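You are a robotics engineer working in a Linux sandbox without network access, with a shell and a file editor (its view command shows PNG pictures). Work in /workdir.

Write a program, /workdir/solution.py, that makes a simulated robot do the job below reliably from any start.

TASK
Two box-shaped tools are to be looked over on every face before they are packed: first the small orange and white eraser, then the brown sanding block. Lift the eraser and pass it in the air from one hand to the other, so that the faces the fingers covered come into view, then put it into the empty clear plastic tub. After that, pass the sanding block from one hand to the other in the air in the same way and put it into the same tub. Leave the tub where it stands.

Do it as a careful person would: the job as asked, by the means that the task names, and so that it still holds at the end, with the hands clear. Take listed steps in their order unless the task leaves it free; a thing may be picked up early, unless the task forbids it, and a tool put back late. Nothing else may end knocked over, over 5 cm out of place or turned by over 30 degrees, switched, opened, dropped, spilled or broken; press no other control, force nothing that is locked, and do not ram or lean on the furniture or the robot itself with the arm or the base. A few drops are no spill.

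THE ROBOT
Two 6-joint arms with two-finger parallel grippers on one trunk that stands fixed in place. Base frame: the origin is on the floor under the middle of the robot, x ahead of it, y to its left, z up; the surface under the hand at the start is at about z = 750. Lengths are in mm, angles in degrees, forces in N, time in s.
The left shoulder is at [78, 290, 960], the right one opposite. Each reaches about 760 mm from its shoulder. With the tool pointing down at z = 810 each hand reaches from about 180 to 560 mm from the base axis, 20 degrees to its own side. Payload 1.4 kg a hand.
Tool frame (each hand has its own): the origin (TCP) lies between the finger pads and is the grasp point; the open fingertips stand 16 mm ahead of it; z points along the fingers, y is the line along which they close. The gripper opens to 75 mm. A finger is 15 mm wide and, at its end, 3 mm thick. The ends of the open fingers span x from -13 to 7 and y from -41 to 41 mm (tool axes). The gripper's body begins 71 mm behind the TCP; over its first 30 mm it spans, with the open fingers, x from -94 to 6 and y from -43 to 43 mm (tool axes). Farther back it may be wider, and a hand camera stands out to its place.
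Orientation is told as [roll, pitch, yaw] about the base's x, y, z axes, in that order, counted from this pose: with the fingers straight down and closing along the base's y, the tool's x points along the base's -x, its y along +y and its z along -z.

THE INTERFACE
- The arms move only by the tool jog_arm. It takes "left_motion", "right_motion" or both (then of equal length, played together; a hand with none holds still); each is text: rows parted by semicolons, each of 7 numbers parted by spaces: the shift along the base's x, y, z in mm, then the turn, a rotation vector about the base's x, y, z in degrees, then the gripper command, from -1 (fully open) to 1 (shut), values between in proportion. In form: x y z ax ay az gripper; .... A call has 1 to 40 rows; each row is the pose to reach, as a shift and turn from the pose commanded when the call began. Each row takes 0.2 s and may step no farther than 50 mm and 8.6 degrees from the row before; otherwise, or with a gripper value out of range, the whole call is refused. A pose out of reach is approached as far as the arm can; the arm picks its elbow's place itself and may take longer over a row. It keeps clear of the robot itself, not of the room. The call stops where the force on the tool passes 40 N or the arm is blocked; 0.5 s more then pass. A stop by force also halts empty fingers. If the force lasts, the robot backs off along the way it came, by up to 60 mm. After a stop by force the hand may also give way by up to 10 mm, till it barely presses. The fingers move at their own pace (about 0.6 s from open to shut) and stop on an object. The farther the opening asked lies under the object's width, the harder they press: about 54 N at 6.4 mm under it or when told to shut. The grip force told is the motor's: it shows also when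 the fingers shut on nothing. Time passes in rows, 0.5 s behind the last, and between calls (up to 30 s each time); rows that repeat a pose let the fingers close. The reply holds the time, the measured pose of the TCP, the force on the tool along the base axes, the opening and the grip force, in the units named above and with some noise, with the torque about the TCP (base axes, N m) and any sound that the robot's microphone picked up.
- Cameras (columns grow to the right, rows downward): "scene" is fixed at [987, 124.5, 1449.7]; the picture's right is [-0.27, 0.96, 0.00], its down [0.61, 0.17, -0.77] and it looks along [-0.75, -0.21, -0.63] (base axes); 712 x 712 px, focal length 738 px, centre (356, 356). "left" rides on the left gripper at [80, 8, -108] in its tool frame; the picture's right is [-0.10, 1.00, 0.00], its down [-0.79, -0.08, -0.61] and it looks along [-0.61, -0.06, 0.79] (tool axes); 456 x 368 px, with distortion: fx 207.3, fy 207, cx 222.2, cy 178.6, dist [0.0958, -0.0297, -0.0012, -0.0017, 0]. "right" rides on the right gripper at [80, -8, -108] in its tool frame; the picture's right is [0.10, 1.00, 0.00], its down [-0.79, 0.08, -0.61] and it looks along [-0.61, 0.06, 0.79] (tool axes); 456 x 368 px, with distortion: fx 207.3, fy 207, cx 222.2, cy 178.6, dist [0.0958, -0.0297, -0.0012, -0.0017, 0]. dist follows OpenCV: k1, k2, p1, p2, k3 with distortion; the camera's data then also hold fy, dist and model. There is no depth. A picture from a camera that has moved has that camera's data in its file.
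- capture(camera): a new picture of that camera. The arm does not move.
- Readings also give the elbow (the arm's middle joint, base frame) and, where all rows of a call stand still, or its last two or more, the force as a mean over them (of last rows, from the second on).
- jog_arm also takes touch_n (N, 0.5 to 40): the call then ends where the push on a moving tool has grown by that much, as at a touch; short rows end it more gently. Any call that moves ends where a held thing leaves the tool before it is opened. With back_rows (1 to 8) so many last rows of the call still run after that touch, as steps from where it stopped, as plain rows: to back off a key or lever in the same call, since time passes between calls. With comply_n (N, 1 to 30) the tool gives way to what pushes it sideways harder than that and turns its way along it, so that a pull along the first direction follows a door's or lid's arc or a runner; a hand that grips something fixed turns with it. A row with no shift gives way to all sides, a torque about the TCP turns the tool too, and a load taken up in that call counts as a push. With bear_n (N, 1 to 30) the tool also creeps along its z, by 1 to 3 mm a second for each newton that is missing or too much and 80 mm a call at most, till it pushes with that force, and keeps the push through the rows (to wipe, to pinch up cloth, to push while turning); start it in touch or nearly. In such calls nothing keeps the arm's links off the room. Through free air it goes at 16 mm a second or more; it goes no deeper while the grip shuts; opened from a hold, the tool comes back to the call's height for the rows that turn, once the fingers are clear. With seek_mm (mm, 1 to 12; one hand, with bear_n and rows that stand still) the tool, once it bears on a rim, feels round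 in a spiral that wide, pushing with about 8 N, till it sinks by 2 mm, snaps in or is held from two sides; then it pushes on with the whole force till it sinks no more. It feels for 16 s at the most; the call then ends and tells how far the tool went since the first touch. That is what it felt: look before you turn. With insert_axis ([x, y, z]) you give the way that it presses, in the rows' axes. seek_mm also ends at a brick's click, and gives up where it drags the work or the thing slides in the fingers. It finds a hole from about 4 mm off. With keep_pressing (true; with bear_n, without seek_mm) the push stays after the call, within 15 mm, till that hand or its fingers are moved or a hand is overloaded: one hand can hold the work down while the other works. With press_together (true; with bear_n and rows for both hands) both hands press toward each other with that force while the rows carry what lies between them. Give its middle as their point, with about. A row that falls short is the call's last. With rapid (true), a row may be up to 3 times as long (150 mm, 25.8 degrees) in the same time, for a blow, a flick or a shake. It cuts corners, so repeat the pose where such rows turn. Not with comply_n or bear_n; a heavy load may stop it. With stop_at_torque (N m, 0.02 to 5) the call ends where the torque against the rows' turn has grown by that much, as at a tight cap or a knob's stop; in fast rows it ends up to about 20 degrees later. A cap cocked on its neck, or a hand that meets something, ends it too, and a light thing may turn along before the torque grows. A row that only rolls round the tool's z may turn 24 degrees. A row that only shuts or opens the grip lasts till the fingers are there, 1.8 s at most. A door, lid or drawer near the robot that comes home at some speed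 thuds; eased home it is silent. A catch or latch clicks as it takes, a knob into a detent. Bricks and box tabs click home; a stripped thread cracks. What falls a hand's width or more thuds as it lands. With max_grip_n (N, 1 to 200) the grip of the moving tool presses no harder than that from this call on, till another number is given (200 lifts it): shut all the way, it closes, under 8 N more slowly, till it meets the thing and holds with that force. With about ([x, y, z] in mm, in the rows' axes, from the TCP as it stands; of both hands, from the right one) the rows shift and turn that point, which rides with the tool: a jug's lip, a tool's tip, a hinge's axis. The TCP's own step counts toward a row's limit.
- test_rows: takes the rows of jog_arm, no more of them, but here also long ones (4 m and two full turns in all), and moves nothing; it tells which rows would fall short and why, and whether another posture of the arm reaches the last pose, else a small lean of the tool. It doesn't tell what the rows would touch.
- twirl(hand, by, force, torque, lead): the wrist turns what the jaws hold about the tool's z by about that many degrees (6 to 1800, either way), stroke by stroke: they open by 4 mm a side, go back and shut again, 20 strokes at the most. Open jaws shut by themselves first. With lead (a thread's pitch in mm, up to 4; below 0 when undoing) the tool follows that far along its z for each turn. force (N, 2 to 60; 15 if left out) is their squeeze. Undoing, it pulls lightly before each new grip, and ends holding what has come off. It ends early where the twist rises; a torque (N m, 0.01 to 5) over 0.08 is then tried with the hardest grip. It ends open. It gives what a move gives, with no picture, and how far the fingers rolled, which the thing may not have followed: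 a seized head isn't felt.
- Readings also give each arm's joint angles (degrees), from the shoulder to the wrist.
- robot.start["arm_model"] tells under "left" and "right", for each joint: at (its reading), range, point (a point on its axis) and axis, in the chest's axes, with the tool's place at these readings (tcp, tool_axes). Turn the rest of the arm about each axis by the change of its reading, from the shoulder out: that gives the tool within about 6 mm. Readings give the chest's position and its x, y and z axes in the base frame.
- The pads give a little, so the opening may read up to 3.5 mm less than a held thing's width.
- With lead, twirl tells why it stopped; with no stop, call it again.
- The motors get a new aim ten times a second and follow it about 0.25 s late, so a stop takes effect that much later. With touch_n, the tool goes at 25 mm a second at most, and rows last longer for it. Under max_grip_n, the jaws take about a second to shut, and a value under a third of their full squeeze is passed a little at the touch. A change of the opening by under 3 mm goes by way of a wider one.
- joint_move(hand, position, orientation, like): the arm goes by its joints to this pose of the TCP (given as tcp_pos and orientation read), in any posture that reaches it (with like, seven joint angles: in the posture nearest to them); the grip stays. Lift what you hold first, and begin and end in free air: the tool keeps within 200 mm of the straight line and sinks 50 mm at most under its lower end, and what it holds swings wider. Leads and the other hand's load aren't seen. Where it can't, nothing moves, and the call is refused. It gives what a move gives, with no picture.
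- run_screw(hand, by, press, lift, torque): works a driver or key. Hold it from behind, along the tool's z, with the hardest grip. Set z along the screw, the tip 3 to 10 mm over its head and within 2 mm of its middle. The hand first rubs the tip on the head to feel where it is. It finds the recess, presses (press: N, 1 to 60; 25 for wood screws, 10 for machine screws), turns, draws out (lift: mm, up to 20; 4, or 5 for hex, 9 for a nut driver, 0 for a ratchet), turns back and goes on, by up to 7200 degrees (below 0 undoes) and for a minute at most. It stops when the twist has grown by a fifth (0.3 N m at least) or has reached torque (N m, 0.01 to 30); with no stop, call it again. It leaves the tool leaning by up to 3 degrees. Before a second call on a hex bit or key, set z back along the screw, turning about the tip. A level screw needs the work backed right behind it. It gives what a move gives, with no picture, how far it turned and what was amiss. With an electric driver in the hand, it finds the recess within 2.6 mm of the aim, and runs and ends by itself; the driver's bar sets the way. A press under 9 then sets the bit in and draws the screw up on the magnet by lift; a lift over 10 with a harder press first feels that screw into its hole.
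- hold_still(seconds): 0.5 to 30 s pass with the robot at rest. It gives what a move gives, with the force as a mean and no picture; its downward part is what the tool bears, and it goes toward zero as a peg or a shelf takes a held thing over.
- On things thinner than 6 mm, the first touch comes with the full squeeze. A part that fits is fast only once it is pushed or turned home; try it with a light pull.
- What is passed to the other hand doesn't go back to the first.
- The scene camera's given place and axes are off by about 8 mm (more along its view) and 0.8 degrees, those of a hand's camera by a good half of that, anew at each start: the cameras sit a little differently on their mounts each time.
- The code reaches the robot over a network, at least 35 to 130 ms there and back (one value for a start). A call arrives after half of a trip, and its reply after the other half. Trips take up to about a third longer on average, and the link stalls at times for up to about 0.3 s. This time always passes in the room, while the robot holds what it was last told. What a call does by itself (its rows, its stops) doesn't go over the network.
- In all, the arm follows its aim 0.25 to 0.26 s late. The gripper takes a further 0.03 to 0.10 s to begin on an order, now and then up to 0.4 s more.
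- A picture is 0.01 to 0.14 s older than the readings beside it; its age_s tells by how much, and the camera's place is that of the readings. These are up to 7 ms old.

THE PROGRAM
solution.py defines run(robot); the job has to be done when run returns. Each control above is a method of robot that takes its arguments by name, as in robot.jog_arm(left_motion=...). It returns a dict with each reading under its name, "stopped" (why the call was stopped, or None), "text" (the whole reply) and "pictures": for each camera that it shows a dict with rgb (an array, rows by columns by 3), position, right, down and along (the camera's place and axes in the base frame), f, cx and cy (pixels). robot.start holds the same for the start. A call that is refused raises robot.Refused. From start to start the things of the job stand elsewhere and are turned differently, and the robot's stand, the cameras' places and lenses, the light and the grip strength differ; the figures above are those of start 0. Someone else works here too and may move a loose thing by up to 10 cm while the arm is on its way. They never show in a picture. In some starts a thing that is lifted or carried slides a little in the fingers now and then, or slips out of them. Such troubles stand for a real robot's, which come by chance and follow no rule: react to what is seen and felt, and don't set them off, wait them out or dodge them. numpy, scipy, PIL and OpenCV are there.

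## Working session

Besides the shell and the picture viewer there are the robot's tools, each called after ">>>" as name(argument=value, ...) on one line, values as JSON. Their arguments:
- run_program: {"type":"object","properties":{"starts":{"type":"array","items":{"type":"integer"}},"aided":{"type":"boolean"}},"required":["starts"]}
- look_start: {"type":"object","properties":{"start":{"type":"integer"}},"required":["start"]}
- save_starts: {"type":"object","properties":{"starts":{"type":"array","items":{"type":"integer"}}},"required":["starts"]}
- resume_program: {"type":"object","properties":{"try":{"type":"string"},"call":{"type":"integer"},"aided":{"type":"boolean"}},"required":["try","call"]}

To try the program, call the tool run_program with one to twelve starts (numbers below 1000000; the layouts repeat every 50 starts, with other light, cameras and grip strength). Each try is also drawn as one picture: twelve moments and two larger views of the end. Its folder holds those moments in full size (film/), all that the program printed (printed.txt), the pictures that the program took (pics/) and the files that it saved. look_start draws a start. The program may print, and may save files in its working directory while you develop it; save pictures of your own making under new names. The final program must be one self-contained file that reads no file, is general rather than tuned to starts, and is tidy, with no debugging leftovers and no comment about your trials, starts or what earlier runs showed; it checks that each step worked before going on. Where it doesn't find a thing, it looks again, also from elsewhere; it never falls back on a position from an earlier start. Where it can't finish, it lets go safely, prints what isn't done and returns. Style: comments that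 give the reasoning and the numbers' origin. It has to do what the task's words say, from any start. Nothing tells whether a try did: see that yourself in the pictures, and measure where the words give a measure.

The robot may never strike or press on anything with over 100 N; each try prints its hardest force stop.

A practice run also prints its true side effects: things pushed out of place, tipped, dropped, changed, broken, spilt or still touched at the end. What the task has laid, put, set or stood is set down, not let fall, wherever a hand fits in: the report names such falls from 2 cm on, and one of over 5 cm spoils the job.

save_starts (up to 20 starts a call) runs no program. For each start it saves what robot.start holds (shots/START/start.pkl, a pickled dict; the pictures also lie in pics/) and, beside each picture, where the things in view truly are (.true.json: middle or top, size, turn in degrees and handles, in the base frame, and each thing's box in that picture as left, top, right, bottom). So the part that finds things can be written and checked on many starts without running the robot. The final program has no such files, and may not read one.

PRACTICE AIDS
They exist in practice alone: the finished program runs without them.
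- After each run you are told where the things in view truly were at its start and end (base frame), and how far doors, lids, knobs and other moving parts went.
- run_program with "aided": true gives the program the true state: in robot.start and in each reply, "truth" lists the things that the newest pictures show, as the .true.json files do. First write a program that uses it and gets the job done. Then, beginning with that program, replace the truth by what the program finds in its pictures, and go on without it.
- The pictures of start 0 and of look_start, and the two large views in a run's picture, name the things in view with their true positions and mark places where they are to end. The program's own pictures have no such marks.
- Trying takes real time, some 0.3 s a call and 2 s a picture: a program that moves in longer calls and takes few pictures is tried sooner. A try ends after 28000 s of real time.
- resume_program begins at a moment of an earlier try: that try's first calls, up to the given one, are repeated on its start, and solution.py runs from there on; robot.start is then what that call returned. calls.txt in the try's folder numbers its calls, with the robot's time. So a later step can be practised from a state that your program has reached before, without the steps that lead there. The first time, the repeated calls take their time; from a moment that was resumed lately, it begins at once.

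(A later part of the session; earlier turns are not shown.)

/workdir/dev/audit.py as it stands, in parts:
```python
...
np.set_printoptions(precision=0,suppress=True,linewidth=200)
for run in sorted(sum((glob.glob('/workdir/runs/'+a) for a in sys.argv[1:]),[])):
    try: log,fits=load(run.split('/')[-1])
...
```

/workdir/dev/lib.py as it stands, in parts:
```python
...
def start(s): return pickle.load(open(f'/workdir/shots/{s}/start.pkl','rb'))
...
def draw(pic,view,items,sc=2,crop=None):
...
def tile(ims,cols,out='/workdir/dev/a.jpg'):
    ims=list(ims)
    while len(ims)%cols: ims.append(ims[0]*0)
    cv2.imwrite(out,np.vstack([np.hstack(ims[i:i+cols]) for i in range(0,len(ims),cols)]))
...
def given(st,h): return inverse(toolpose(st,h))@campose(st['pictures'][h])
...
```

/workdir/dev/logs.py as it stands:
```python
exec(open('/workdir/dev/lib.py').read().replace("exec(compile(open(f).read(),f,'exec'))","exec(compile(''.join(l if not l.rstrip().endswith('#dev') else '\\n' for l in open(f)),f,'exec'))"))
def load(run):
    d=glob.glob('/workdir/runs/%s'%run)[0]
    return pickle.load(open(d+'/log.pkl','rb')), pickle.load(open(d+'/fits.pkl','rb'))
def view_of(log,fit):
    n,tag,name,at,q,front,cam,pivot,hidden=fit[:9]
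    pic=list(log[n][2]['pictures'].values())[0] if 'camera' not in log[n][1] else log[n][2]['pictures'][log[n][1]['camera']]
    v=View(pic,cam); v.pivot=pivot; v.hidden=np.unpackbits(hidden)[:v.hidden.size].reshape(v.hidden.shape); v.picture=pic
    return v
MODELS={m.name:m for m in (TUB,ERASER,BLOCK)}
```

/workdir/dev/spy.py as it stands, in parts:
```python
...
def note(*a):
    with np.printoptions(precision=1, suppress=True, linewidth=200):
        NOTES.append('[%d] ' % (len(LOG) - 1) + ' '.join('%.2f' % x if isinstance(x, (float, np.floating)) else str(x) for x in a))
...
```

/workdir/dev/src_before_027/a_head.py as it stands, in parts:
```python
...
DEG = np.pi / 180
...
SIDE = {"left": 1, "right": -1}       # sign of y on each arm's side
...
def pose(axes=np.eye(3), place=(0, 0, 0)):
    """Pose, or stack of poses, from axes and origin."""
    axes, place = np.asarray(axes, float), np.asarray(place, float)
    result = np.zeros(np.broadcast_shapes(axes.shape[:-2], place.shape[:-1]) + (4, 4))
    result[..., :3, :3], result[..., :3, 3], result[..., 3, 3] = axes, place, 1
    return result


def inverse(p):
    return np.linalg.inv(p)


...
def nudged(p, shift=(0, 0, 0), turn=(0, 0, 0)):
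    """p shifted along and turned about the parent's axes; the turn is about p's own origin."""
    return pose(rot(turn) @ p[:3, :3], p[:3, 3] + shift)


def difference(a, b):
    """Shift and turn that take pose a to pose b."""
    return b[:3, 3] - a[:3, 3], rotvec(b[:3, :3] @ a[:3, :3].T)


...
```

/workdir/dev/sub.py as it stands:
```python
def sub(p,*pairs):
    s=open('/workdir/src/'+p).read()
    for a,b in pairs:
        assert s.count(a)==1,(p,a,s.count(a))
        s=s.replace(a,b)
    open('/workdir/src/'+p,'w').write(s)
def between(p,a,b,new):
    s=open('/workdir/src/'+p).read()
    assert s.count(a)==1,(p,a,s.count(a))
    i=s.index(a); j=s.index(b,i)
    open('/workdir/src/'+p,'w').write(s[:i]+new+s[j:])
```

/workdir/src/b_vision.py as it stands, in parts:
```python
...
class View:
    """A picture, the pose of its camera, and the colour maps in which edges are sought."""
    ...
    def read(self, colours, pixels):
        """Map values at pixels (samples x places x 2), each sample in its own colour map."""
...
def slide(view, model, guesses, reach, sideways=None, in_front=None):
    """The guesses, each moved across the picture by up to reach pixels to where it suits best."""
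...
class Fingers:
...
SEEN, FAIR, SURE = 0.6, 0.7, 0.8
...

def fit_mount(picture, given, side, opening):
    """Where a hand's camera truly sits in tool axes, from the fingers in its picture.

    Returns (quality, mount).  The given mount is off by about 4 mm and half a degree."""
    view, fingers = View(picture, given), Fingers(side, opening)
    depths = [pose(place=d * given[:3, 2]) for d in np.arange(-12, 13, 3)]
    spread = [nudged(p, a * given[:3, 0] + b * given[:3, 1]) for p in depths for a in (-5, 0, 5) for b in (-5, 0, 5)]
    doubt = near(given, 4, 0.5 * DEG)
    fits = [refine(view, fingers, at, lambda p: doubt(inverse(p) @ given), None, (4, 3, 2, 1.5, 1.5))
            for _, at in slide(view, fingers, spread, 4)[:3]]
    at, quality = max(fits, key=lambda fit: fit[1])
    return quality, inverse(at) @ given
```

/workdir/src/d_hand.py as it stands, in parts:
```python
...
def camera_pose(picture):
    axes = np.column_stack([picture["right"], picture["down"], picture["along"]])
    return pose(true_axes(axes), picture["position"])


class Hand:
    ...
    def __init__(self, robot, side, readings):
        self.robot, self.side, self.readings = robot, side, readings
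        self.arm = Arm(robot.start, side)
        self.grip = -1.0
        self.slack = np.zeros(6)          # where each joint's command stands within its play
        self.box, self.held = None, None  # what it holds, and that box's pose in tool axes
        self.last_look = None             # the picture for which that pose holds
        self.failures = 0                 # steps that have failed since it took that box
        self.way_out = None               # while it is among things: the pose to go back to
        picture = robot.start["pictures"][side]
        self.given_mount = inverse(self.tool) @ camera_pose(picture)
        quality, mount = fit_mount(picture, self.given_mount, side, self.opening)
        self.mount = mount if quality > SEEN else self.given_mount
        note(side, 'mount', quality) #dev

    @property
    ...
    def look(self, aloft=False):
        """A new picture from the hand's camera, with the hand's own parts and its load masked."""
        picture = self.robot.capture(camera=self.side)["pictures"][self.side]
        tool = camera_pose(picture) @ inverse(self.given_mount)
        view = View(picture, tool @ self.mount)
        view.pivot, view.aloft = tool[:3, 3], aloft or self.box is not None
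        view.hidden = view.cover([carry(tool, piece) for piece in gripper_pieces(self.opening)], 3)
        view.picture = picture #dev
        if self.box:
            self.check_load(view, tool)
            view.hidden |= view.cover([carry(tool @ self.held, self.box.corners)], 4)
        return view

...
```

```bash
cd /workdir; grep -n '' runs/035_start156/notes.txt | grep -v survey | sed -n 1,150p | cut -c1-170
```

```text
1:[0] left mount 0.89
2:[0] right mount 0.49
3:[1] left travel off [-1.8 -2.  -4.8] [-0.  0.  0.] margin 5.43
4:[2] right travel off [ 1.6  0.6 -1.7] [-0. -0.  0.] margin 5.87
5:[3] board [584.   0. 750.]
9:[5] left travel off [ 0.3 -0.6  2.9] [0. 0. 0.] margin 10.66
13:[7] left travel off [ 3.  -1.  -1.1] [ 0. -0. -0.] margin 19.40
16:[9] left travel off [-1.8  4.  -0.2] [ 0. -0.  0.] margin 13.67
19:[11] left travel off [-0.1  1.5  7. ] [-0. -0.  0.] margin 12.81
21:[13] left travel off [ 0.9 -4.9 -0.9] [-0.  0. -0.] margin 11.38
22:[15] right travel off [-5.1 -0.3 -1.9] [-0.  0.  0.] margin 10.84
24:[17] right travel off [6.1 0.5 0.6] [-0.  0. -0.] margin 19.37
26:[18] grasps [('left', np.float64(7466.3), -69, 0), ('right', np.float64(70.7), 49, 11)]
27:[20] right travel off [0.2 0.  7. ] [ 0. -0.  0.] margin 20.17
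28:[21] hover 0.98 [16.7 -0.5 -0.7] [-2.3 -0.7 -2.7]
29:[21] nearboard [  -6. -223.    0.]
30:[21] neartub 0.53 [-11.9  -3.5   7. ]
31:[21] grasp right 70.75 51.75 11.26 [-34.9  -6. ] [ 1. 31.]
32:[22]     go 38.60 6.58
33:[23]     go 6.58 8.13
34:[24]     go 8.13 3.88
35:[25] watch eraser 0.97 [-0.5  0.8  1.2] [-0.3 -0.3  0.1]
36:[25]   steer [2.9 0.6 1.9] [-0.2 -0.8  0.2]
37:[26]     go 3.50 0.66
38:[27] watch eraser 0.98 [-0.2  0.8  0.3] [-0.2 -0.1  0.1]
39:[27]   steer [-0.3  0.8  1. ] [-0.2 -0.2 -0.1]
40:[28]     go 66.92 2.70
41:[29]     go 2.70 1.79
42:[30] watch eraser 0.33 [-2.3  6.3  5.5] [0.6 0.6 0.4]
43:[30] TROUBLE the eraser is not where the right hand last saw it
44:[33] right travel off [-2.2  1.  -4.1] [-0.  0. -0.] margin 11.36
45:[34] board [584.   0. 750.]
49:[36] left travel off [-6.5  2.4 -7.9] [0. 0. 0.] margin 11.42
53:[38] left travel off [ 3.4 -1.9  1.7] [0. 0. 0.] margin 18.08
56:[40] left travel off [2.6 2.4 0.8] [ 0. -0. -0.] margin 17.29
59:[42] left travel off [-0.3 -2.6  1.8] [-0. -0. -0.] margin 17.28
62:[44] left travel off [-0.7 -0.5  3.4] [-0.  0.  0.] margin 11.38
63:[46] right travel off [-0.3 -0.7 -5.9] [0. 0. 0.] margin 10.72
66:[47] grasps [('left', np.float64(4522.1), -47, -6), ('right', np.float64(54.8), 51, 12)]
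67:[49] right travel off [-2.6  3.1  4. ] [ 0. -0.  0.] margin 28.46
68:[50] hover 0.97 [19.9  4.4  1.5] [-2.8 -1.2 -2.9]
69:[50] nearboard [ -14.  -228.3   -0. ]
70:[50] neartub 0.69 [-1.7 14.7  0.1]
71:[50] grasp right 54.76 54.15 11.78 [-29.5  -1.9] [ 1. 31.]
72:[51] right travel off [ 0.3 -2.9 -0.9] [-0.  0. -0.] margin 49.81
73:[52]     go 33.67 4.11
74:[53]     go 4.11 2.62
75:[54]     go 2.62 2.45
76:[55] watch eraser 1.00 [-0.1 -3.2  2.1] [-0.1  0.8  0.7]
77:[55]   steer [ 1.  -3.   1.8] [0.2 0.9 0.8]
78:[56]     go 3.66 2.51
79:[57]     go 2.51 0.84
80:[58] watch eraser 0.98 [ 0.7  0.4 -0.9] [-0.7 -1.  -1. ]
81:[58]   steer [-1.5  2.5 -0. ] [-0.7 -1.  -1. ]
82:[59]     go 64.33 2.05
83:[60]     go 2.05 1.92
84:[61] watch eraser 1.00 [-0.7  2.3  0.7] [0.6 0.9 1.3]
85:[61]   steer [ 2.3 -2.2  1.2] [0.9 0.9 1.3]
86:[62]     go 3.37 1.40
87:[63] watch eraser 1.00 [ 0.8 -2.1 -0.2] [ 0.4  0.2 -0.3]
88:[63]   steer [-0.1 -1.3 -0.5] [ 0.4  0.4 -0.3]
89:[64]     go 25.81 6.18
90:[65]     go 6.18 5.65
91:[66]     go 5.65 5.28
92:[67]     STALL [ -5.9  -0.1 -10.2]
93:[68] watch eraser 0.95 [ 5.5  6.9 -1.7] [-0.2 -1.2 -0.9]
94:[68]   steer [ 2.8  5.3 -7.2] [-0.4 -1.5 -0.6]
95:[68] TROUBLE the right hand is held up on its way to the eraser
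96:[71] right travel off [1.  2.1 2.7] [-0.  0. -0.] margin 11.36
97:[72] board [584.   0. 750.]
101:[74] left travel off [-5.9 -1.8 -8. ] [-0.  0.  0.] margin 12.16
105:[76] left travel off [3.5 1.3 4.5] [ 0. -0.  0.] margin 16.34
108:[78] left travel off [1.1 3.6 4.2] [ 0. -0. -0.] margin 17.26
111:[80] left travel off [-2.2 -1.7 -1.8] [-0.  0. -0.] margin 17.64
114:[82] left travel off [ 0.3 -0.8  7.7] [-0. -0.  0.] margin 11.38
115:[84] right travel off [-1.6  0.2 -7.6] [ 0.  0. -0.] margin 11.66
118:[86] right travel off [ 0.5 -1.7  1.6] [ 0. -0.  0.] margin 16.30
120:[88] right travel off [0.3 3.1 3.4] [ 0. -0.  0.] margin 16.97
122:[89] grasps [('left', np.float64(4510.3), -49, -2), ('right', np.float64(57.6), 53, 12)]
123:[91] right travel off [-0.7 -1.9  1.2] [-0. -0.  0.] margin 17.45
124:[92] hover 1.00 [23.3  1.6  2.6] [-2.3 -0.2 -2.6]
125:[92] nearboard [ -16.  -226.6    0. ]
126:[92] neartub 0.69 [-10.7  17.2  -4.7]
127:[92] grasp right 57.63 53.91 11.67 [-31.7  -2.4] [ 0.9 31. ]
128:[93] right travel off [ 0.1  1.2 -4.2] [-0.  0. -0.] margin 53.03
129:[94]     go 37.72 2.44
130:[95]     go 2.44 1.38
131:[96] watch eraser 0.98 [ 0.3  1.7 -0.5] [-0.5 -0.6 -0.4]
132:[96]   steer [-2.1  1.6 -0.5] [-0.3 -0.7 -0.5]
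133:[97]     go 64.10 4.82
134:[98]     go 4.82 5.37
135:[99]     go 5.37 0.62
136:[100] watch eraser 1.00 [-0.8  0.5  1. ] [0.2 0.8 0.9]
137:[100]   steer [ 0.3 -2.7 -0.4] [0.3 1.2 0.8]
138:[101]     go 25.27 1.02
139:[102] watch eraser 1.00 [ 2.9  1.9 -1.1] [ 0.4 -0.5 -0.5]
140:[102]   steer [ 2.8  0.  -2.2] [ 0.5 -0.8 -0.7]
141:[103]     go 3.57 1.21
142:[104] watch eraser 1.00 [ 1.1 -3.3  0.3] [ 0.2  0.2 -0.3]
143:[104]   steer [ 0.4 -2.5  0.6] [ 0.2  0.4 -0.3]
144:[105] closed right 20.60 [-4. -0. 15.]
145:[106] lift [0. 0. 0.] 27.00 27.00
146:[108] passing 157.76 5.87 -12.66 [ 2.9 76.1 49.5  0.3 -0.3  0.2] pitch -21.95 [21.3  0.   8. ]
147:[108] aside 0.70 41.94 53.34 [-18.1 -41.6] [  8.9 -12.7   0.    0. ]
148:[109] right travel off [-3.2  1.3 -4.1] [ 0.  0. -0.] margin 41.94
149:[110]     go 136.26 8.36
150:[112] TROUBLE the eraser could not be passed as it was held
151:[113] grasps [('left', np.float64(4616.4), -53, 9), ('right', np.float64(0.5), 28, 38)]
152:[115] right travel off [ 1.1  2.6 -3.5] [-0.  0. -0.] margin 27.72
153:[116] hover 1.00 [ 11.8 -12.2   5. ] [-1.4  3.4  0.4]
154:[116] nearboard [  -4.  -271.6    0. ]
155:[116] neartub 0.88 [-6.1 12.1 -5.6]
156:[116] grasp right 1.68 26.15 39.73 [-9.4  0. ] [1. 0.]
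157:[117]     go 89.21 6.07
158:[118]     go 6.07 6.35
159:[119]     go 6.35 3.57
160:[120] watch eraser 1.00 [ 1.2 -0.1  0.5] [ 0.2  0.1 -0.1]
161:[120]   steer [-3.1 -1.9  2.6] [ 0.4 -0.4 -0.1]
162:[121]     go 4.46 4.45
163:[122]     go 4.45 3.01
164:[123]     go 3.01 1.86
165:[124] watch eraser 1.00 [-0.8  1.1 -0.5] [-0.1  0.2  0.1]
166:[124]   steer [-1.4  0.3 -1.6] [-0.3  0.2  0.1]
167:[125]     go 24.67 6.85
168:[126]     go 6.85 6.73
169:[127]     go 6.73 5.98
170:[128]     STALL [ -2.8   0.7 -13.3]
171:[129] watch eraser 0.97 [ 0.4  0.8 -0.7] [ 0.2 -0.1  0.4]
172:[129]   steer [-2.6  0.8 -7.1] [-0.3  0.1  0.5]
173:[129] TROUBLE the right hand is held up on its way to the eraser
174:[132] right travel off [-5.9 -3.3 -5.7] [0. 0. 0.] margin 11.36
175:[133] board [584.   0. 750.]
179:[135] left travel off [-0.6 -1.4 -5.9] [0. 0. 0.] margin 12.99
183:[137] left travel off [ 2.2 -0.2 -1. ] [ 0. -0.  0.] margin 19.40
186:[139] left travel off [ 1.3 -2.  -1.9] [ 0. -0. -0.] margin 13.67
189:[141] left travel off [0.7 5.1 4.8] [-0. -0.  0.] margin 13.18
191:[143] left travel off [-3.  -3.8  0.3] [-0.  0. -0.] margin 11.38
192:[145] right travel off [ 2.4  0.4 -3.6] [-0.  0. -0.] margin 10.80
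194:[146] grasps [('left', np.float64(5022.5), -55, 8), ('right', np.float64(0.6), 28, 35)]
195:[148] right travel off [ 1.5 -0.3  0.3] [ 0. -0.  0.] margin 27.68
196:[149] hover 1.00 [ 6.1 -4.6  4.5] [-1.1  3.2  1.2]
197:[149] nearboard [   0.  -279.4    0. ]
198:[149] neartub 0.53 [-1.6 -2.7 12.7]
199:[149] grasp right 1.51 26.51 39.40 [-9.   0.1] [1. 0.]
200:[150]     go 84.58 4.68
201:[151]     go 4.68 0.80
202:[152] watch eraser 1.00 [0.6 1.5 0.6] [-0.3  0.4  0.1]
203:[152]   steer [-3.7  0.5  0.2] [-0.4  0.3  0.1]
204:[153]     go 3.71 2.54
205:[154]     go 2.54 1.00
```

```bash
cd /workdir; cat > dev/t_m156.py <<'EOF'
exec(open('/workdir/dev/logs.py').read())
log,fits=load('035_start156'); st=log[0][2]; G=given(st,'right'); ims=[]; op=75
for n,(name,k,r) in enumerate(log[:160]):
    op=r.get('right_opening',op)
    p=r.get('pictures',{}).get('right')
    if p is None or (n and k.get('camera')!='right'): continue
    q,m=fit_mount(p,G,'right',op); print(n,'op %.0f q %.2f'%(op,q),difference(G,m)[0],difference(G,m)[1]/DEG)
    if n in (0,18,21,116): ims.append(draw(p,View(p,m),[(Fingers('right',op),np.eye(4),None)],sc=1.5))
tile(ims,2)
EOF
python3 dev/t_m156.py; grep -h mount runs/0[123]*/notes.txt | awk '{print $4}' | sort -n | head -20 | tr '\n' ' '; grep -h mount runs/0[123]*/notes.txt | wc -l
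```

```text
0 op 75 q 0.49 [ 7.3  7.8 -4.4] [-0.2 -0.2 -0.3]
16 op 6 q 0.35 [8.  6.6 2.6] [ 0.1  0.1 -0.2]
18 op 6 q 0.29 [ 5.3 -0.9  1.8] [0.3 0.1 0. ]
21 op 40 q 0.54 [-0.5  7.1  6. ] [-0.9 -0.2 -0.1]
25 op 40 q 0.48 [-1.9  7.6  9.4] [-0.5  0.1 -0.3]
27 op 40 q 0.55 [0.1 7.3 5.1] [-0.9  0.1 -0.3]
30 op 40 q 0.53 [1.4 8.3 4.2] [-0.7  0.  -0.2]
47 op 75 q 0.50 [ 5.7  8.3 -2.1] [-0.2 -0.1 -0.3]
50 op 40 q 0.75 [ 5.9  9.6 -2.6] [ 0.  -0.  -0.3]
55 op 40 q 0.90 [4.  9.3 1.8] [-0.5 -0.3 -0.3]
58 op 40 q 0.89 [3.9 9.9 0.7] [-0.1 -0.1 -0.3]
61 op 40 q 0.89 [4.  9.3 1.8] [-0.5 -0.3 -0.2]
63 op 40 q 0.88 [3.6 9.6 2.1] [-0.4 -0.2 -0.1]
68 op 40 q 0.84 [3.8 9.5 1.9] [-0.5 -0.2 -0.1]
85 op 6 q 0.79 [2.9 9.3 3.3] [-0.4 -0.3 -0.4]
87 op 6 q 0.26 [ 8.6 -0.3  3.2] [0.1 0.2 0.1]
89 op 6 q 0.32 [ 3.6 -4.2  0.4] [0.2 0.1 0.1]
92 op 40 q 0.91 [2.1 8.9 3.9] [-0.6 -0.1 -0.1]
96 op 40 q 0.82 [ 4.7  9.5 -0.1] [-0.2 -0.2 -0.3]
100 op 40 q 0.90 [3.8 9.4 2.2] [-0.5 -0.3 -0.2]
102 op 40 q 0.85 [3.8 9.5 2.1] [-0.5 -0.3 -0.2]
104 op 40 q 0.85 [3.4 9.6 2.4] [-0.4 -0.2 -0.1]
106 op 21 q 0.55 [-0.8  8.2  7.1] [-0.7  0.  -0.3]
108 op 21 q 0.61 [-1.   7.6  6.8] [-1.1  0.  -0.3]
116 op 40 q 0.46 [-3.3  7.2 10.5] [-0.7  0.4 -0.2]
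120 op 40 q 0.42 [-1.2  7.8  8.2] [-0.6  0.1 -0.3]
124 op 40 q 0.41 [-2.2  7.8  9.3] [-0.5  0.2 -0.2]
129 op 40 q 0.34 [0.1 7.3 4. ] [-0.7 -0.1  0. ]
146 op 75 q 0.85 [3.3 9.3 2.2] [-0.4 -0.2 -0.2]
149 op 40 q 0.40 [-2.4  6.7  6.3] [-0.4  0.1  0. ]
152 op 40 q 0.40 [-2.8  7.5  9.8] [-0.6  0.3 -0.3]
155 op 40 q 0.40 [-0.4  8.3  6.9] [-0.6  0.1 -0.2]
0.49 0.68 0.70 0.70 0.73 0.75 0.75 0.75 0.75 0.75 0.75 0.75 0.76 0.76 0.76 0.76 0.76 0.76 0.76 0.76 274
```

View /workdir/dev/a.jpg

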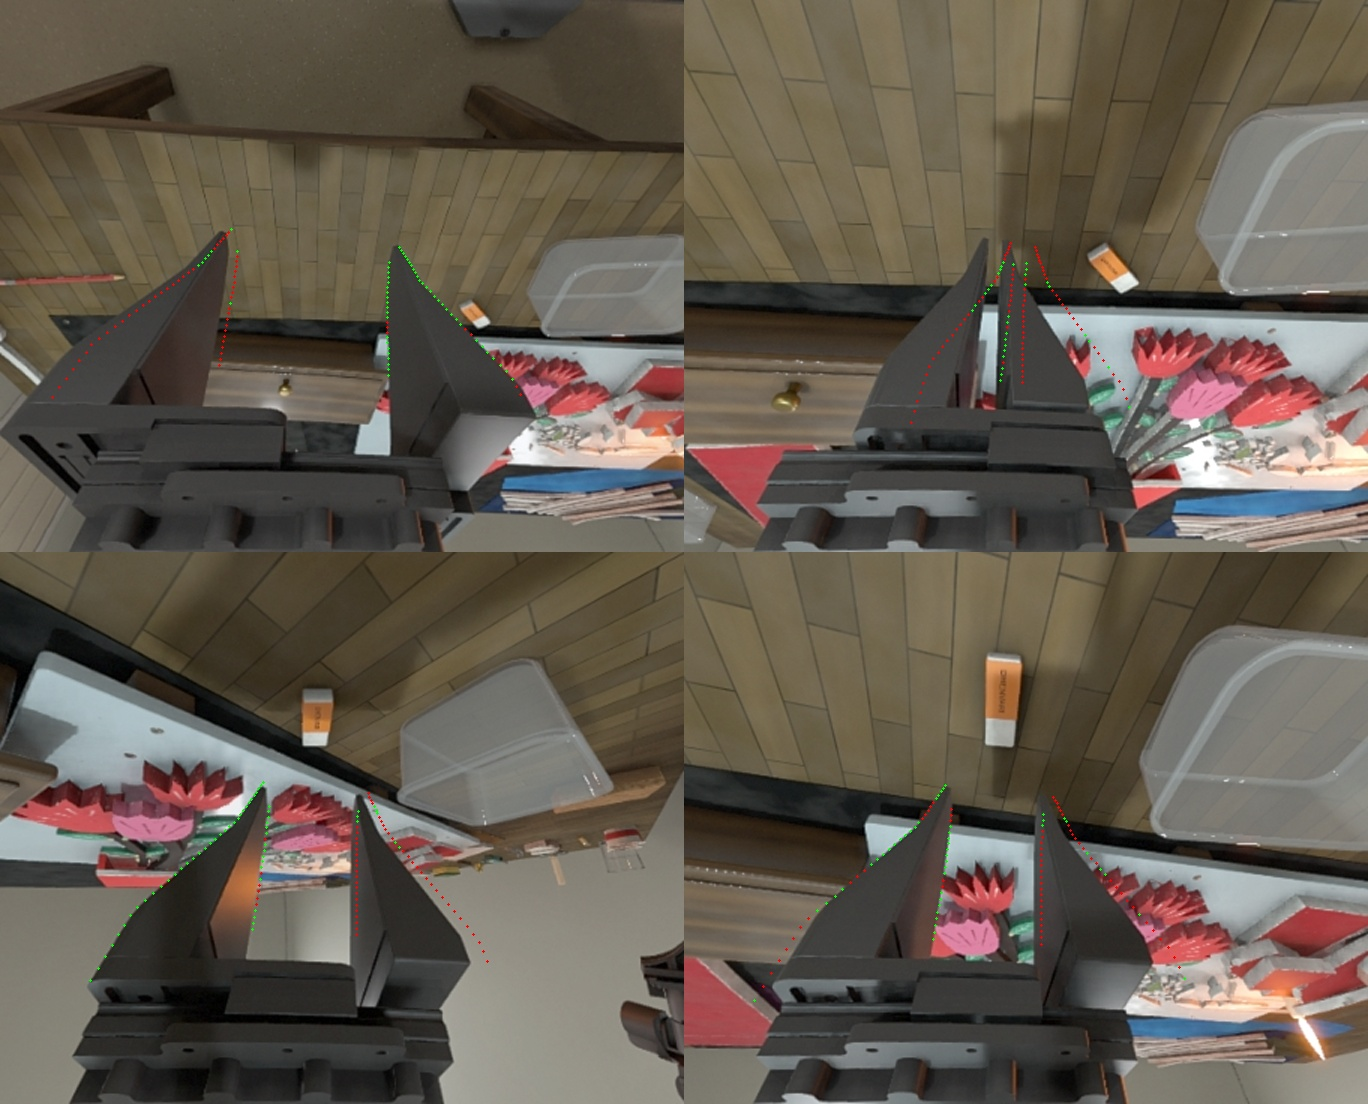

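```bash
cd /workdir; cp src/b_vision.py dev/b_old.py; cat > dev/ed.py <<'EOF'
exec(open('/workdir/dev/sub.py').read())
sub('b_vision.py',
('''    Returns (quality, mount).  The given mount is off by about 4 mm and half a degree."""
''','''    Returns (quality, mount).  The given mount is off by about 4 mm and half a degree, so the
    search goes out to 16 mm in each direction, in steps that the outline's fit can bridge."""
'''),
('''    depths = [pose(place=d * given[:3, 2]) for d in np.arange(-12, 13, 3)]
    spread = [nudged(p, a * given[:3, 0] + b * given[:3, 1]) for p in depths for a in (-5, 0, 5) for b in (-5, 0, 5)]
''','''    spread = pose(place=np.array(list(itertools.product(np.arange(-16, 17, 4), repeat=3))) @ given[:3, :3].T)
'''),
('''            for _, at in slide(view, fingers, spread, 4)[:3]]
''','''            for _, at in slide(view, fingers, spread, 4)[:5]]
'''))
EOF
python3 dev/ed.py; sed -n '/^def fit_mount/,$p' dev/b_old.py | sed 's/def fit_mount/def old_mount/' > dev/old_mount.py
cat > dev/t_mount2.py <<'EOF'
import os; os.environ['OMP_NUM_THREADS']=os.environ['OPENBLAS_NUM_THREADS']='1'
exec(open('/workdir/dev/logs.py').read()); exec(open('/workdir/dev/old_mount.py').read())
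cv2.setNumThreads(1)
from multiprocessing import Pool
def one(a):
    s,h=a; st=start(s) if s!=156 else load('035_start156')[0][0][2]; G=given(st,h); t=time.time()
    q,m=fit_mount(st['pictures'][h],G,h,st[h+'_opening']); t=time.time()-t
    q0,m0=old_mount(st['pictures'][h],G,h,st[h+'_opening'])
    return (q,q0,*difference(G,m)[0],np.linalg.norm(difference(m0,m)[0]),t)
S=[(s,h) for s in [156]+sorted(int(x) for x in os.listdir('/workdir/shots')) for h in SIDE]
a=np.array(Pool(2).map(one,S,4)); np.set_printoptions(precision=2)
print('q new',np.percentile(a[:,0],[0,1,5,50]),'q old',np.percentile(a[:,1],[0,1,5,50]),'sd',a[:,2:5].std(0),'mean',a[:,2:5].mean(0),'max',np.abs(a[:,2:5]).max(0),'t',a[:,6].mean())
for s,r in zip(S,a):
    if r[5]>1.5 or min(r[:2])<0.7: print(s,r)
EOF
time timeout 570 python3 dev/t_mount2.py
```

```text
q new [0.66 0.7  0.76 0.87] q old [0.49 0.7  0.76 0.87] sd [3.87 2.94 4.7 ] mean [ 0.33  0.12 -0.55] max [12.55  9.72 15.66] t 0.9200074909636693
(156, 'right') [0.85 0.49 3.2  9.72 2.44 8.19 1.03]
(9, 'left') [ 0.69  0.69 -5.22 -1.36 -1.45  0.    0.9 ]
(256, 'left') [ 0.66  0.66 -2.66  4.12 -6.5   0.01  1.57]
(324, 'left') [ 0.7   0.7   5.39  0.49 -6.27  0.    0.98]
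real	3m2.433s
user	5m36.541s
sys	0m1.455s
```

```bash
cd /workdir; cat > dev/ed.py <<'EOF'
exec(open('/workdir/dev/sub.py').read())
sub('d_hand.py',
('''        quality, mount = fit_mount(picture, self.given_mount, side, self.opening)
        self.mount = mount if quality > SEEN else self.given_mount
        note(side, 'mount', quality) #dev
''','''        self.mount, self.calibrated = self.given_mount, False
        self.calibrate(picture)

    def calibrate(self, picture):
        """Learn where the camera truly sits, if the empty fingers show well in this picture."""
        quality, mount = fit_mount(picture, self.given_mount, self.side, self.opening)
        note(self.side, 'mount', quality, difference(self.given_mount, mount)[0]) #dev
        if quality > SEEN:
            self.mount, self.calibrated = mount, True
'''),
('''        tool = camera_pose(picture) @ inverse(self.given_mount)
        view = View(picture, tool @ self.mount)
''','''        if not (self.calibrated or self.box):
            self.calibrate(picture)
        tool = camera_pose(picture) @ inverse(self.given_mount)
        view = View(picture, tool @ self.mount)
'''))
EOF
python3 dev/ed.py; ./build.sh dev/spy.py; grep -n -B3 -A12 "TROUBLE the tub" runs/035_start253/notes.txt | cut -c1-150 | grep -v 'travel off'; grep -B4 "TROUBLE the eraser is not where the" runs/035_start2[57]3/notes.txt | cut -c1-150
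```

```text
103-[83] placing 73.03 13.54 12.68 [50.3  4.8] [-118.9   -1.7  -21.8   -7.5] 0.47 floor 4.00
105:[85] TROUBLE the tub is not where it was seen
107-[88] board [638.   0. 750.]
108-[88] survey tub 0.00 None
109-[88] survey sanding block 0.00 None
111-[91] survey tub 0.68 (array([ 618. , -128.1,  750. ]), 2)
112-[91] survey sanding block 0.70 (array([ 661.9, -584.3,  765. ]), 2)
114-[93] survey tub 0.69 (array([ 691.6, -564.4,  750. ]), 2)
115-[93] survey sanding block 0.00 (array([ 397.5, -553.4,  765. ]), 2)
117-[95] survey tub 0.96 (array([446.3, -36.3, 750. ]), 2)
runs/035_start253/notes.txt-[17]     go 41.61 7.74
runs/035_start253/notes.txt-[18]     go 7.74 6.51
runs/035_start253/notes.txt-[19]     go 6.51 1.99
runs/035_start253/notes.txt-[20] watch eraser 0.22 [6.  3.3 4.3] [-1.   0.2 -0.1]
runs/035_start253/notes.txt:[20] TROUBLE the eraser is not where the right hand last saw it
--
runs/035_start273/notes.txt-[19]   steer [0.5 0.8 0.1] [0.  0.1 0.4]
runs/035_start273/notes.txt-[20]     go 60.51 4.20
runs/035_start273/notes.txt-[21]     go 4.20 1.93
runs/035_start273/notes.txt-[22] watch eraser 0.19 [7.8 5.6 4.2] [-0.3 -0.4 -0.1]
runs/035_start273/notes.txt:[22] TROUBLE the eraser is not where the right hand last saw it
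```

>>> run_program(starts=[156,256,324,306,339,328,157,158,159,160,161,162], aided=true)

```text
start 156: the program ran to its end; ended at 275 s after 142 calls; force stops 0; side effects: none; picture: runs/036_start156/film.png
truly, at the start (base frame, mm): eraser middle [547.0, -214.0, 756.0], turned 44.0 degrees; scrap tub middle [449.0, -70.0, 785.0], turned 96.0 degrees; sanding block middle [377.0, 220.0, 765.0], turned -14.0 degrees
truly, at the end (base frame, mm): eraser middle [481.0, -49.0, 765.0], turned 93.0 degrees; scrap tub middle [449.0, -70.0, 785.0], turned 96.0 degrees; sanding block middle [441.0, -69.0, 785.0], turned -86.0 degrees; wooden box lid middle [700.0, -526.0, 819.0], turned to -0.0 degrees (shut 0.0, open 100.0)
truly, parts that move: wooden box lid turns from 0 (shut) to 100 (open) degrees: -0 at the start, -0 to -0 on the way, -0 at the end
The eraser could not be passed as it was held.
Done: the eraser was passed from hand to hand and is in the tub.
Done: the sanding block was passed from hand to hand and is in the tub.

start 256: the program ran to its end; ended at 345 s after 176 calls; force stops 0; side effects: none; picture: runs/036_start256/film.png
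truly, at the start (base frame, mm): eraser middle [547.0, -214.0, 756.0], turned 44.0 degrees; scrap tub middle [449.0, -70.0, 785.0], turned 96.0 degrees; sanding block middle [377.0, 220.0, 765.0], turned -14.0 degrees; foam offcut middle [679.0, 251.0, 819.0], turned 96.0 degrees; foam offcut middle [678.0, 133.0, 789.0], turned 2.0 degrees; foam offcut middle [722.0, 128.0, 823.0], turned 94.0 degrees; foam offcut middle [704.0, 228.0, 810.0], turned 144.0 degrees
truly, at the end (base frame, mm): eraser middle [476.0, -97.0, 765.0], turned 92.0 degrees; scrap tub middle [449.0, -70.0, 785.0], turned 96.0 degrees; sanding block middle [447.0, -64.0, 785.0], turned -92.0 degrees; wooden box lid middle [700.0, -526.0, 819.0], turned to -0.0 degrees (shut 0.0, open 100.0)
truly, parts that move: wooden box lid turns from 0 (shut) to 100 (open) degrees: -0 at the start, -0 to -0 on the way, -0 at the end
The eraser could not be passed as it was held.
The sanding block is not where the left hand last saw it.
Done: the eraser was passed from hand to hand and is in the tub.
Done: the sanding block was passed from hand to hand and is in the tub.

start 324: the program ran to its end; ended at 194 s after 104 calls; force stops 0; side effects: none; picture: runs/036_start324/film.png
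truly, at the start (base frame, mm): eraser middle [469.0, -136.0, 756.0], turned -95.0 degrees; scrap tub middle [388.0, 88.0, 785.0], turned -18.0 degrees; sanding block middle [439.0, 380.0, 765.0], turned -130.0 degrees; wooden box lid middle [700.0, -476.0, 819.0], turned to -0.0 degrees (shut 0.0, open 100.0); wooden box middle [700.0, -476.0, 781.0], turned 85.0 degrees; foam flower middle [811.0, -174.0, 791.0], turned 90.0 degrees; foam offcut middle [679.0, 301.0, 819.0], turned 96.0 degrees; foam flower middle [809.0, -96.0, 791.0], turned 90.0 degrees; foam tulip middle [836.0, -177.0, 807.0], turned 90.0 degrees; foam offcut middle [678.0, 183.0, 789.0], turned 2.0 degrees; foam flower middle [854.0, -213.0, 791.0], turned 90.0 degrees; foam offcut middle [704.0, 278.0, 810.0], turned 144.0 degrees; foam offcut middle [722.0, 178.0, 823.0], turned 94.0 degrees; foam tulip middle [821.0, -45.0, 807.0], turned 90.0 degrees
truly, at the end (base frame, mm): eraser middle [360.0, 66.0, 765.0], turned -18.0 degrees; scrap tub middle [388.0, 88.0, 785.0], turned -17.0 degrees; sanding block middle [396.0, 97.0, 785.0], turned -17.0 degrees; wooden box lid middle [700.0, -476.0, 819.0], turned to -0.0 degrees (shut 0.0, open 100.0); foam offcut middle [679.0, 301.0, 819.0], turned 96.0 degrees; foam offcut middle [692.0, 367.0, 786.0], turned 65.0 degrees
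truly, parts that move: wooden box lid turns from 0 (shut) to 100 (open) degrees: -0 at the start, -0 to -0 on the way, -0 at the end
Done: the eraser was passed from hand to hand and is in the tub.
Done: the sanding block was passed from hand to hand and is in the tub.

start 306: the program ran to its end; ended at 263 s after 142 calls; force stops 0; side effects: none; picture: runs/036_start306/film.png
truly, at the start (base frame, mm): eraser middle [547.0, -214.0, 756.0], turned 44.0 degrees; scrap tub middle [449.0, -70.0, 785.0], turned 96.0 degrees; sanding block middle [377.0, 220.0, 765.0], turned -14.0 degrees; foam offcut middle [679.0, 251.0, 819.0], turned 96.0 degrees; foam offcut middle [678.0, 133.0, 789.0], turned 2.0 degrees
truly, at the end (base frame, mm): eraser middle [482.0, -106.0, 765.0], turned 89.0 degrees; scrap tub middle [449.0, -70.0, 785.0], turned 96.0 degrees; sanding block middle [439.0, -63.0, 785.0], turned -99.0 degrees; wooden box lid middle [700.0, -526.0, 819.0], turned to -0.0 degrees (shut 0.0, open 100.0)
truly, parts that move: wooden box lid turns from 0 (shut) to 100 (open) degrees: -0 at the start, -0 to -0 on the way, -0 at the end
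The eraser could not be passed as it was held.
The eraser has shifted in the right hand.
Done: the eraser was passed from hand to hand and is in the tub.
Done: the sanding block was passed from hand to hand and is in the tub.

start 339: the program ran to its end; ended at 212 s after 115 calls; force stops 0; side effects: none; picture: runs/036_start339/film.png
truly, at the start (base frame, mm): eraser middle [420.0, -234.0, 756.0], turned 50.0 degrees; scrap tub middle [424.0, 33.0, 785.0], turned 69.0 degrees; sanding block middle [441.0, 244.0, 765.0], turned 93.0 degrees
truly, at the end (base frame, mm): eraser middle [439.0, 8.0, 765.0], turned -105.0 degrees; scrap tub middle [424.0, 33.0, 785.0], turned 69.0 degrees; sanding block middle [407.0, 32.0, 785.0], turned -110.0 degrees
truly, parts that move: wooden box lid turns from 0 (shut) to 100 (open) degrees: -0 at the start, -0 to -0 on the way, -0 at the end
The sanding block has shifted in the right hand.
Done: the eraser was passed from hand to hand and is in the tub.
Done: the sanding block was passed from hand to hand and is in the tub.

start 328: the program ran to its end; ended at 281 s after 146 calls; force stops 0; side effects: none; picture: runs/036_start328/film.png
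truly, at the start (base frame, mm): eraser middle [553.0, -154.0, 757.0], turned 161.0 degrees; scrap tub middle [397.0, 66.0, 785.0], turned -59.0 degrees; sanding block middle [464.0, 330.0, 765.0], turned -48.0 degrees; foam offcut middle [679.0, 301.0, 819.0], turned 96.0 degrees; foam offcut middle [678.0, 183.0, 789.0], turned 2.0 degrees; foam offcut middle [704.0, 278.0, 810.0], turned 144.0 degrees; foam offcut middle [722.0, 178.0, 823.0], turned 94.0 degrees
truly, at the end (base frame, mm): scrap tub middle [397.0, 66.0, 785.0], turned -59.0 degrees; sanding block middle [414.0, 77.0, 785.0], turned -57.0 degrees; wooden box lid middle [700.0, -476.0, 819.0], turned to -0.0 degrees (shut 0.0, open 100.0); foam offcut middle [679.0, 301.0, 819.0], turned 96.0 degrees; pencil middle [500.0, -790.0, 754.0], turned 96.0 degrees
truly, parts that move: wooden box lid turns from 0 (shut) to 100 (open) degrees: -0 at the start, -0 to -0 on the way, -0 at the end
The eraser could not be passed as it was held.
Done: the eraser was passed from hand to hand and is in the tub.
Done: the sanding block was passed from hand to hand and is in the tub.

start 157: the program ran to its end; ended at 244 s after 140 calls; force stops 0; side effects: none; picture: runs/036_start157/film.png
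truly, at the start (base frame, mm): eraser middle [477.0, -78.0, 756.0], turned 2.0 degrees; scrap tub middle [490.0, 84.0, 785.0], turned 64.0 degrees; sanding block middle [408.0, 300.0, 765.0], turned 132.0 degrees
truly, at the end (base frame, mm): eraser middle [497.0, 41.0, 765.0], turned 59.0 degrees; scrap tub middle [490.0, 84.0, 785.0], turned 64.0 degrees; sanding block middle [478.0, 77.0, 785.0], turned 40.0 degrees; pot of red poster paint middle [400.0, 760.0, 771.0], turned 90.0 degrees
truly, parts that move: wooden box lid turns from 0 (shut) to 100 (open) degrees: -0 at the start, -0 to -0 on the way, -0 at the end
The sanding block has shifted in the left hand.
Done: the eraser was passed from hand to hand and is in the tub.
Done: the sanding block was passed from hand to hand and is in the tub.

start 158: the program ran to its end; ended at 220 s after 122 calls; force stops 0; side effects: none; picture: runs/036_start158/film.png
truly, at the start (base frame, mm): eraser middle [533.0, -241.0, 756.0], turned 108.0 degrees; scrap tub middle [400.0, -4.0, 785.0], turned -100.0 degrees; sanding block middle [525.0, 216.0, 765.0], turned 150.0 degrees
truly, at the end (base frame, mm): eraser middle [425.0, -4.0, 765.0], turned 80.0 degrees; scrap tub middle [400.0, -4.0, 785.0], turned -100.0 degrees; sanding block middle [385.0, 5.0, 785.0], turned 76.0 degrees
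truly, parts that move: wooden box lid turns from 0 (shut) to 100 (open) degrees: -0 at the start, -0 to -0 on the way, -0 at the end
Done: the eraser was passed from hand to hand and is in the tub.
Done: the sanding block was passed from hand to hand and is in the tub.

start 159: the program ran to its end; ended at 253 s after 126 calls; force stops 0; side effects: none; picture: runs/036_start159/film.png
truly, at the start (base frame, mm): eraser middle [421.0, -198.0, 756.0], turned 145.0 degrees; scrap tub middle [409.0, -2.0, 785.0], turned -117.0 degrees; sanding block middle [523.0, 329.0, 765.0], turned 144.0 degrees
truly, at the end (base frame, mm): eraser middle [446.0, 17.0, 765.0], turned -119.0 degrees; scrap tub middle [409.0, -2.0, 785.0], turned -117.0 degrees; sanding block middle [395.0, 3.0, 785.0], turned 62.0 degrees
truly, parts that move: wooden box lid turns from 0 (shut) to 100 (open) degrees: -0 at the start, -0 to -0 on the way, -0 at the end
The eraser is not where the right hand last saw it.
Done: the eraser was passed from hand to hand and is in the tub.
Done: the sanding block was passed from hand to hand and is in the tub.

start 160: the program ran to its end; ended at 235 s after 130 calls; force stops 0; side effects: none; picture: runs/036_start160/film.png
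truly, at the start (base frame, mm): eraser middle [460.0, -233.0, 756.0], turned -178.0 degrees; scrap tub middle [547.0, -27.0, 785.0], turned -111.0 degrees; sanding block middle [523.0, 321.0, 765.0], turned -12.0 degrees
truly, at the end (base frame, mm): eraser middle [567.0, -48.0, 765.0], turned -117.0 degrees; scrap tub middle [547.0, -27.0, 785.0], turned -110.0 degrees; sanding block middle [535.0, -15.0, 785.0], turned -120.0 degrees
truly, parts that move: wooden box lid turns from 0 (shut) to 100 (open) degrees: -0 at the start, -0 to -0 on the way, -0 at the end
Done: the eraser was passed from hand to hand and is in the tub.
Done: the sanding block was passed from hand to hand and is in the tub.

start 161: the program ran to its end; ended at 209 s after 111 calls; force stops 0; side effects: none; picture: runs/036_start161/film.png
truly, at the start (base frame, mm): eraser middle [564.0, -348.0, 756.0], turned 91.0 degrees; scrap tub middle [502.0, -32.0, 785.0], turned -54.0 degrees; sanding block middle [579.0, 228.0, 765.0], turned 52.0 degrees
truly, at the end (base frame, mm): eraser middle [469.0, -32.0, 765.0], turned 128.0 degrees; scrap tub middle [502.0, -32.0, 785.0], turned -54.0 degrees; sanding block middle [518.0, -29.0, 785.0], turned 122.0 degrees; pot of red poster paint middle [450.0, 710.0, 771.0], turned 90.0 degrees; pot of green poster paint middle [450.0, 800.0, 771.0], turned 90.0 degrees
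truly, parts that move: wooden box lid turns from 0 (shut) to 100 (open) degrees: -0 at the start, -0 to -0 on the way, -0 at the end
Done: the eraser was passed from hand to hand and is in the tub.
Done: the sanding block was passed from hand to hand and is in the tub.

start 162: the program ran to its end; ended at 269 s after 141 calls; force stops 0; side effects: none; picture: runs/036_start162/film.png
truly, at the start (base frame, mm): eraser middle [430.0, -215.0, 756.0], turned -64.0 degrees; scrap tub middle [540.0, 29.0, 785.0], turned 173.0 degrees; sanding block middle [454.0, 273.0, 765.0], turned 92.0 degrees
truly, at the end (base frame, mm): eraser middle [529.0, 2.0, 765.0], turned 175.0 degrees; scrap tub middle [540.0, 29.0, 785.0], turned 173.0 degrees; sanding block middle [547.0, 43.0, 785.0], turned -6.0 degrees
truly, parts that move: wooden box lid turns from 0 (shut) to 100 (open) degrees: -0 at the start, -0 to -0 on the way, -0 at the end
The sanding block is not where the left hand last saw it.
Done: the eraser was passed from hand to hand and is in the tub.
Done: the sanding block was passed from hand to hand and is in the tub.
```

```bash
cd /workdir; cat > dev/t_alarm.py <<'EOF'
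exec(open('/workdir/dev/logs.py').read())
import re
for run in sorted(sum((glob.glob('/workdir/runs/'+a) for a in sys.argv[1:]),[])):
    txt=open(run+'/notes.txt').read(); ms=re.findall(r'\[(\d+)\] TROUBLE (the (eraser|sanding block|tub) is not (?:where|seen).*)',txt)
    if not ms: continue
    log,_=load(run.split('/')[-1]); T=[]; cur={}
    for name,k,r in log: cur=dict(cur); cur.update({t['name']:t for t in r.get('truth',[])}); T.append(cur)
    for n,msg,b in ms:
        n=int(n); b='scrap tub' if b=='tub' else b
        print(run[-12:],n,msg[:45],'moved',np.subtract(T[min(n+4,len(T)-1)][b]['centre'],T[max(n-6,0)][b]['centre']) if b in T[max(n-6,0)] else '?')
EOF
python3 dev/t_alarm.py '035_start2*' '036*' '027*' '02[3-6]*'; python3 dev/audit.py '036*' | cut -c1-40,120-260; (python3 dev/t_find.py st bt > dev/o1.txt 2>&1 &)
```

```text
/023_start50 67 the sanding block is not where the left hand  moved [-29. -47.   0.]
/023_start51 10 the eraser is not where the right hand last s moved [33. 53.  0.]
/023_start53 13 the eraser is not where the right hand last s moved [-14.  86.   0.]
/023_start56 13 the eraser is not where the right hand last s moved [-64.   2.   0.]
024_start112 9 the eraser is not where the right hand last s moved [31. 62.  0.]
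024_start114 12 the eraser is not where the right hand last s moved [ 8. 75.  0.]
024_start115 18 the eraser is not where the right hand last s moved [16. 92.  0.]
024_start121 66 the sanding block is not where the left hand  moved [-28.  89.   0.]
025_start126 15 the eraser is not where the right hand last s moved [-28. -45.   0.]
026_start104 10 the eraser is not where the right hand last s moved [ -2. -56.   0.]
026_start136 71 the sanding block is not where it was seen moved [0. 0. 0.]
026_start136 76 the sanding block is not where it was seen moved [0. 0. 0.]
026_start136 81 the sanding block is not where it was seen moved [0. 0. 0.]
026_start136 86 the sanding block is not where it was seen moved [0. 0. 0.]
026_start137 129 the tub is not where it was seen moved [0. 0. 0.]
027_start136 69 the sanding block is not where it was seen moved [0. 0. 0.]
027_start136 74 the sanding block is not where it was seen moved [0. 0. 0.]
027_start136 88 the sanding block is not where the left hand  moved [42. 61.  0.]
035_start253 20 the eraser is not where the right hand last s moved [-24.  56.   0.]
035_start253 85 the tub is not where it was seen moved [0. 0. 0.]
035_start273 22 the eraser is not where the right hand last s moved [-88. -38.   0.]
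036_start159 9 the eraser is not where the right hand last s moved [38. 54.  0.]
036_start162 74 the sanding block is not where the left hand  moved [-15.  57.   0.]
036_start256 118 the sanding block is not where the left hand  moved [ 61. -15.   0.]
36_start156 tub 0 F 11@131 stalls 0 | 2269 rs open mv0 | 85 le DOWN foot0 tilt80 mv7 | 102 ls shut mv0 | 121 rs shut mv1 | 123 ls open mv0 | 138 rs DOWN foot0 tilt89 mv3
36_start157 tub 0 F 14@135 stalls 1 | 2686 ls shut mv1 | 108 rs shut mv1 | 110 ls open mv0 | 136 rs DOWN foot3 tilt90 mv16
36_start158 tub 0 F 13@70 stalls 0 | 23 9 ls shut mv2 | 98 rs shut mv1 | 100 ls open mv1 | 118 rs DOWN foot3 tilt92 mv6
36_start159 tub 0 F 11@119 stalls 0 | 2482 ls shut mv1 | 99 rs shut mv0 | 101 ls open mv0 | 122 rs DOWN foot5 tilt91 mv8
36_start160 tub 0 F 15@66 stalls 0 | 25 88 ls shut mv0 | 105 rs shut mv1 | 107 ls open mv2 | 126 rs DOWN foot5 tilt89 mv9
36_start161 tub 0 F 14@94 stalls 0 | 18  70 ls shut mv1 | 88 rs shut mv1 | 90 ls open mv0 | 107 rs DOWN foot0 tilt98 mv5
36_start162 tub 0 F 18@118 stalls 1 | 25 90 ls shut mv1 | 112 rs shut mv0 | 114 ls open mv0 | 137 rs DOWN foot4 tilt99 mv12
36_start256 tub 0 F 11@102 stalls 1 | 4087 rs open mv0 | 108 le DOWN foot0 tilt77 mv6 | 135 ls shut mv1 | 155 rs shut mv1 | 157 ls open mv0 | 172 rs DOWN foot0 tilt86 mv1
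36_start306 tub 0 F 11@78 stalls 0 | 18 2 rs open mv0 | 89 le DOWN foot3 tilt76 mv7 | 102 ls shut mv0 | 120 rs shut mv0 | 122 ls open mv0 | 138 rs DOWN foot1 tilt88 mv3
36_start324 tub 0 F 14@94 stalls 0 | 13 63 ls shut mv1 | 79 rs shut mv0 | 81 ls open mv1 | 100 rs DOWN foot1 tilt96 mv6
36_start328 tub 0 F 14@131 stalls 0 | 2969 rs open mv0 | 80 le DOWN foot0 tilt99 mv4 | 97 ls shut mv2 | 116 rs shut mv1 | 118 ls open mv0 | 142 rs DOWN foot1 tilt83 mv5
36_start339 tub 0 F 12@92 stalls 0 | 20 68 ls shut mv2 | 86 rs shut mv0 | 88 ls open mv0 | 111 rs DOWN foot0 tilt92 mv9
```

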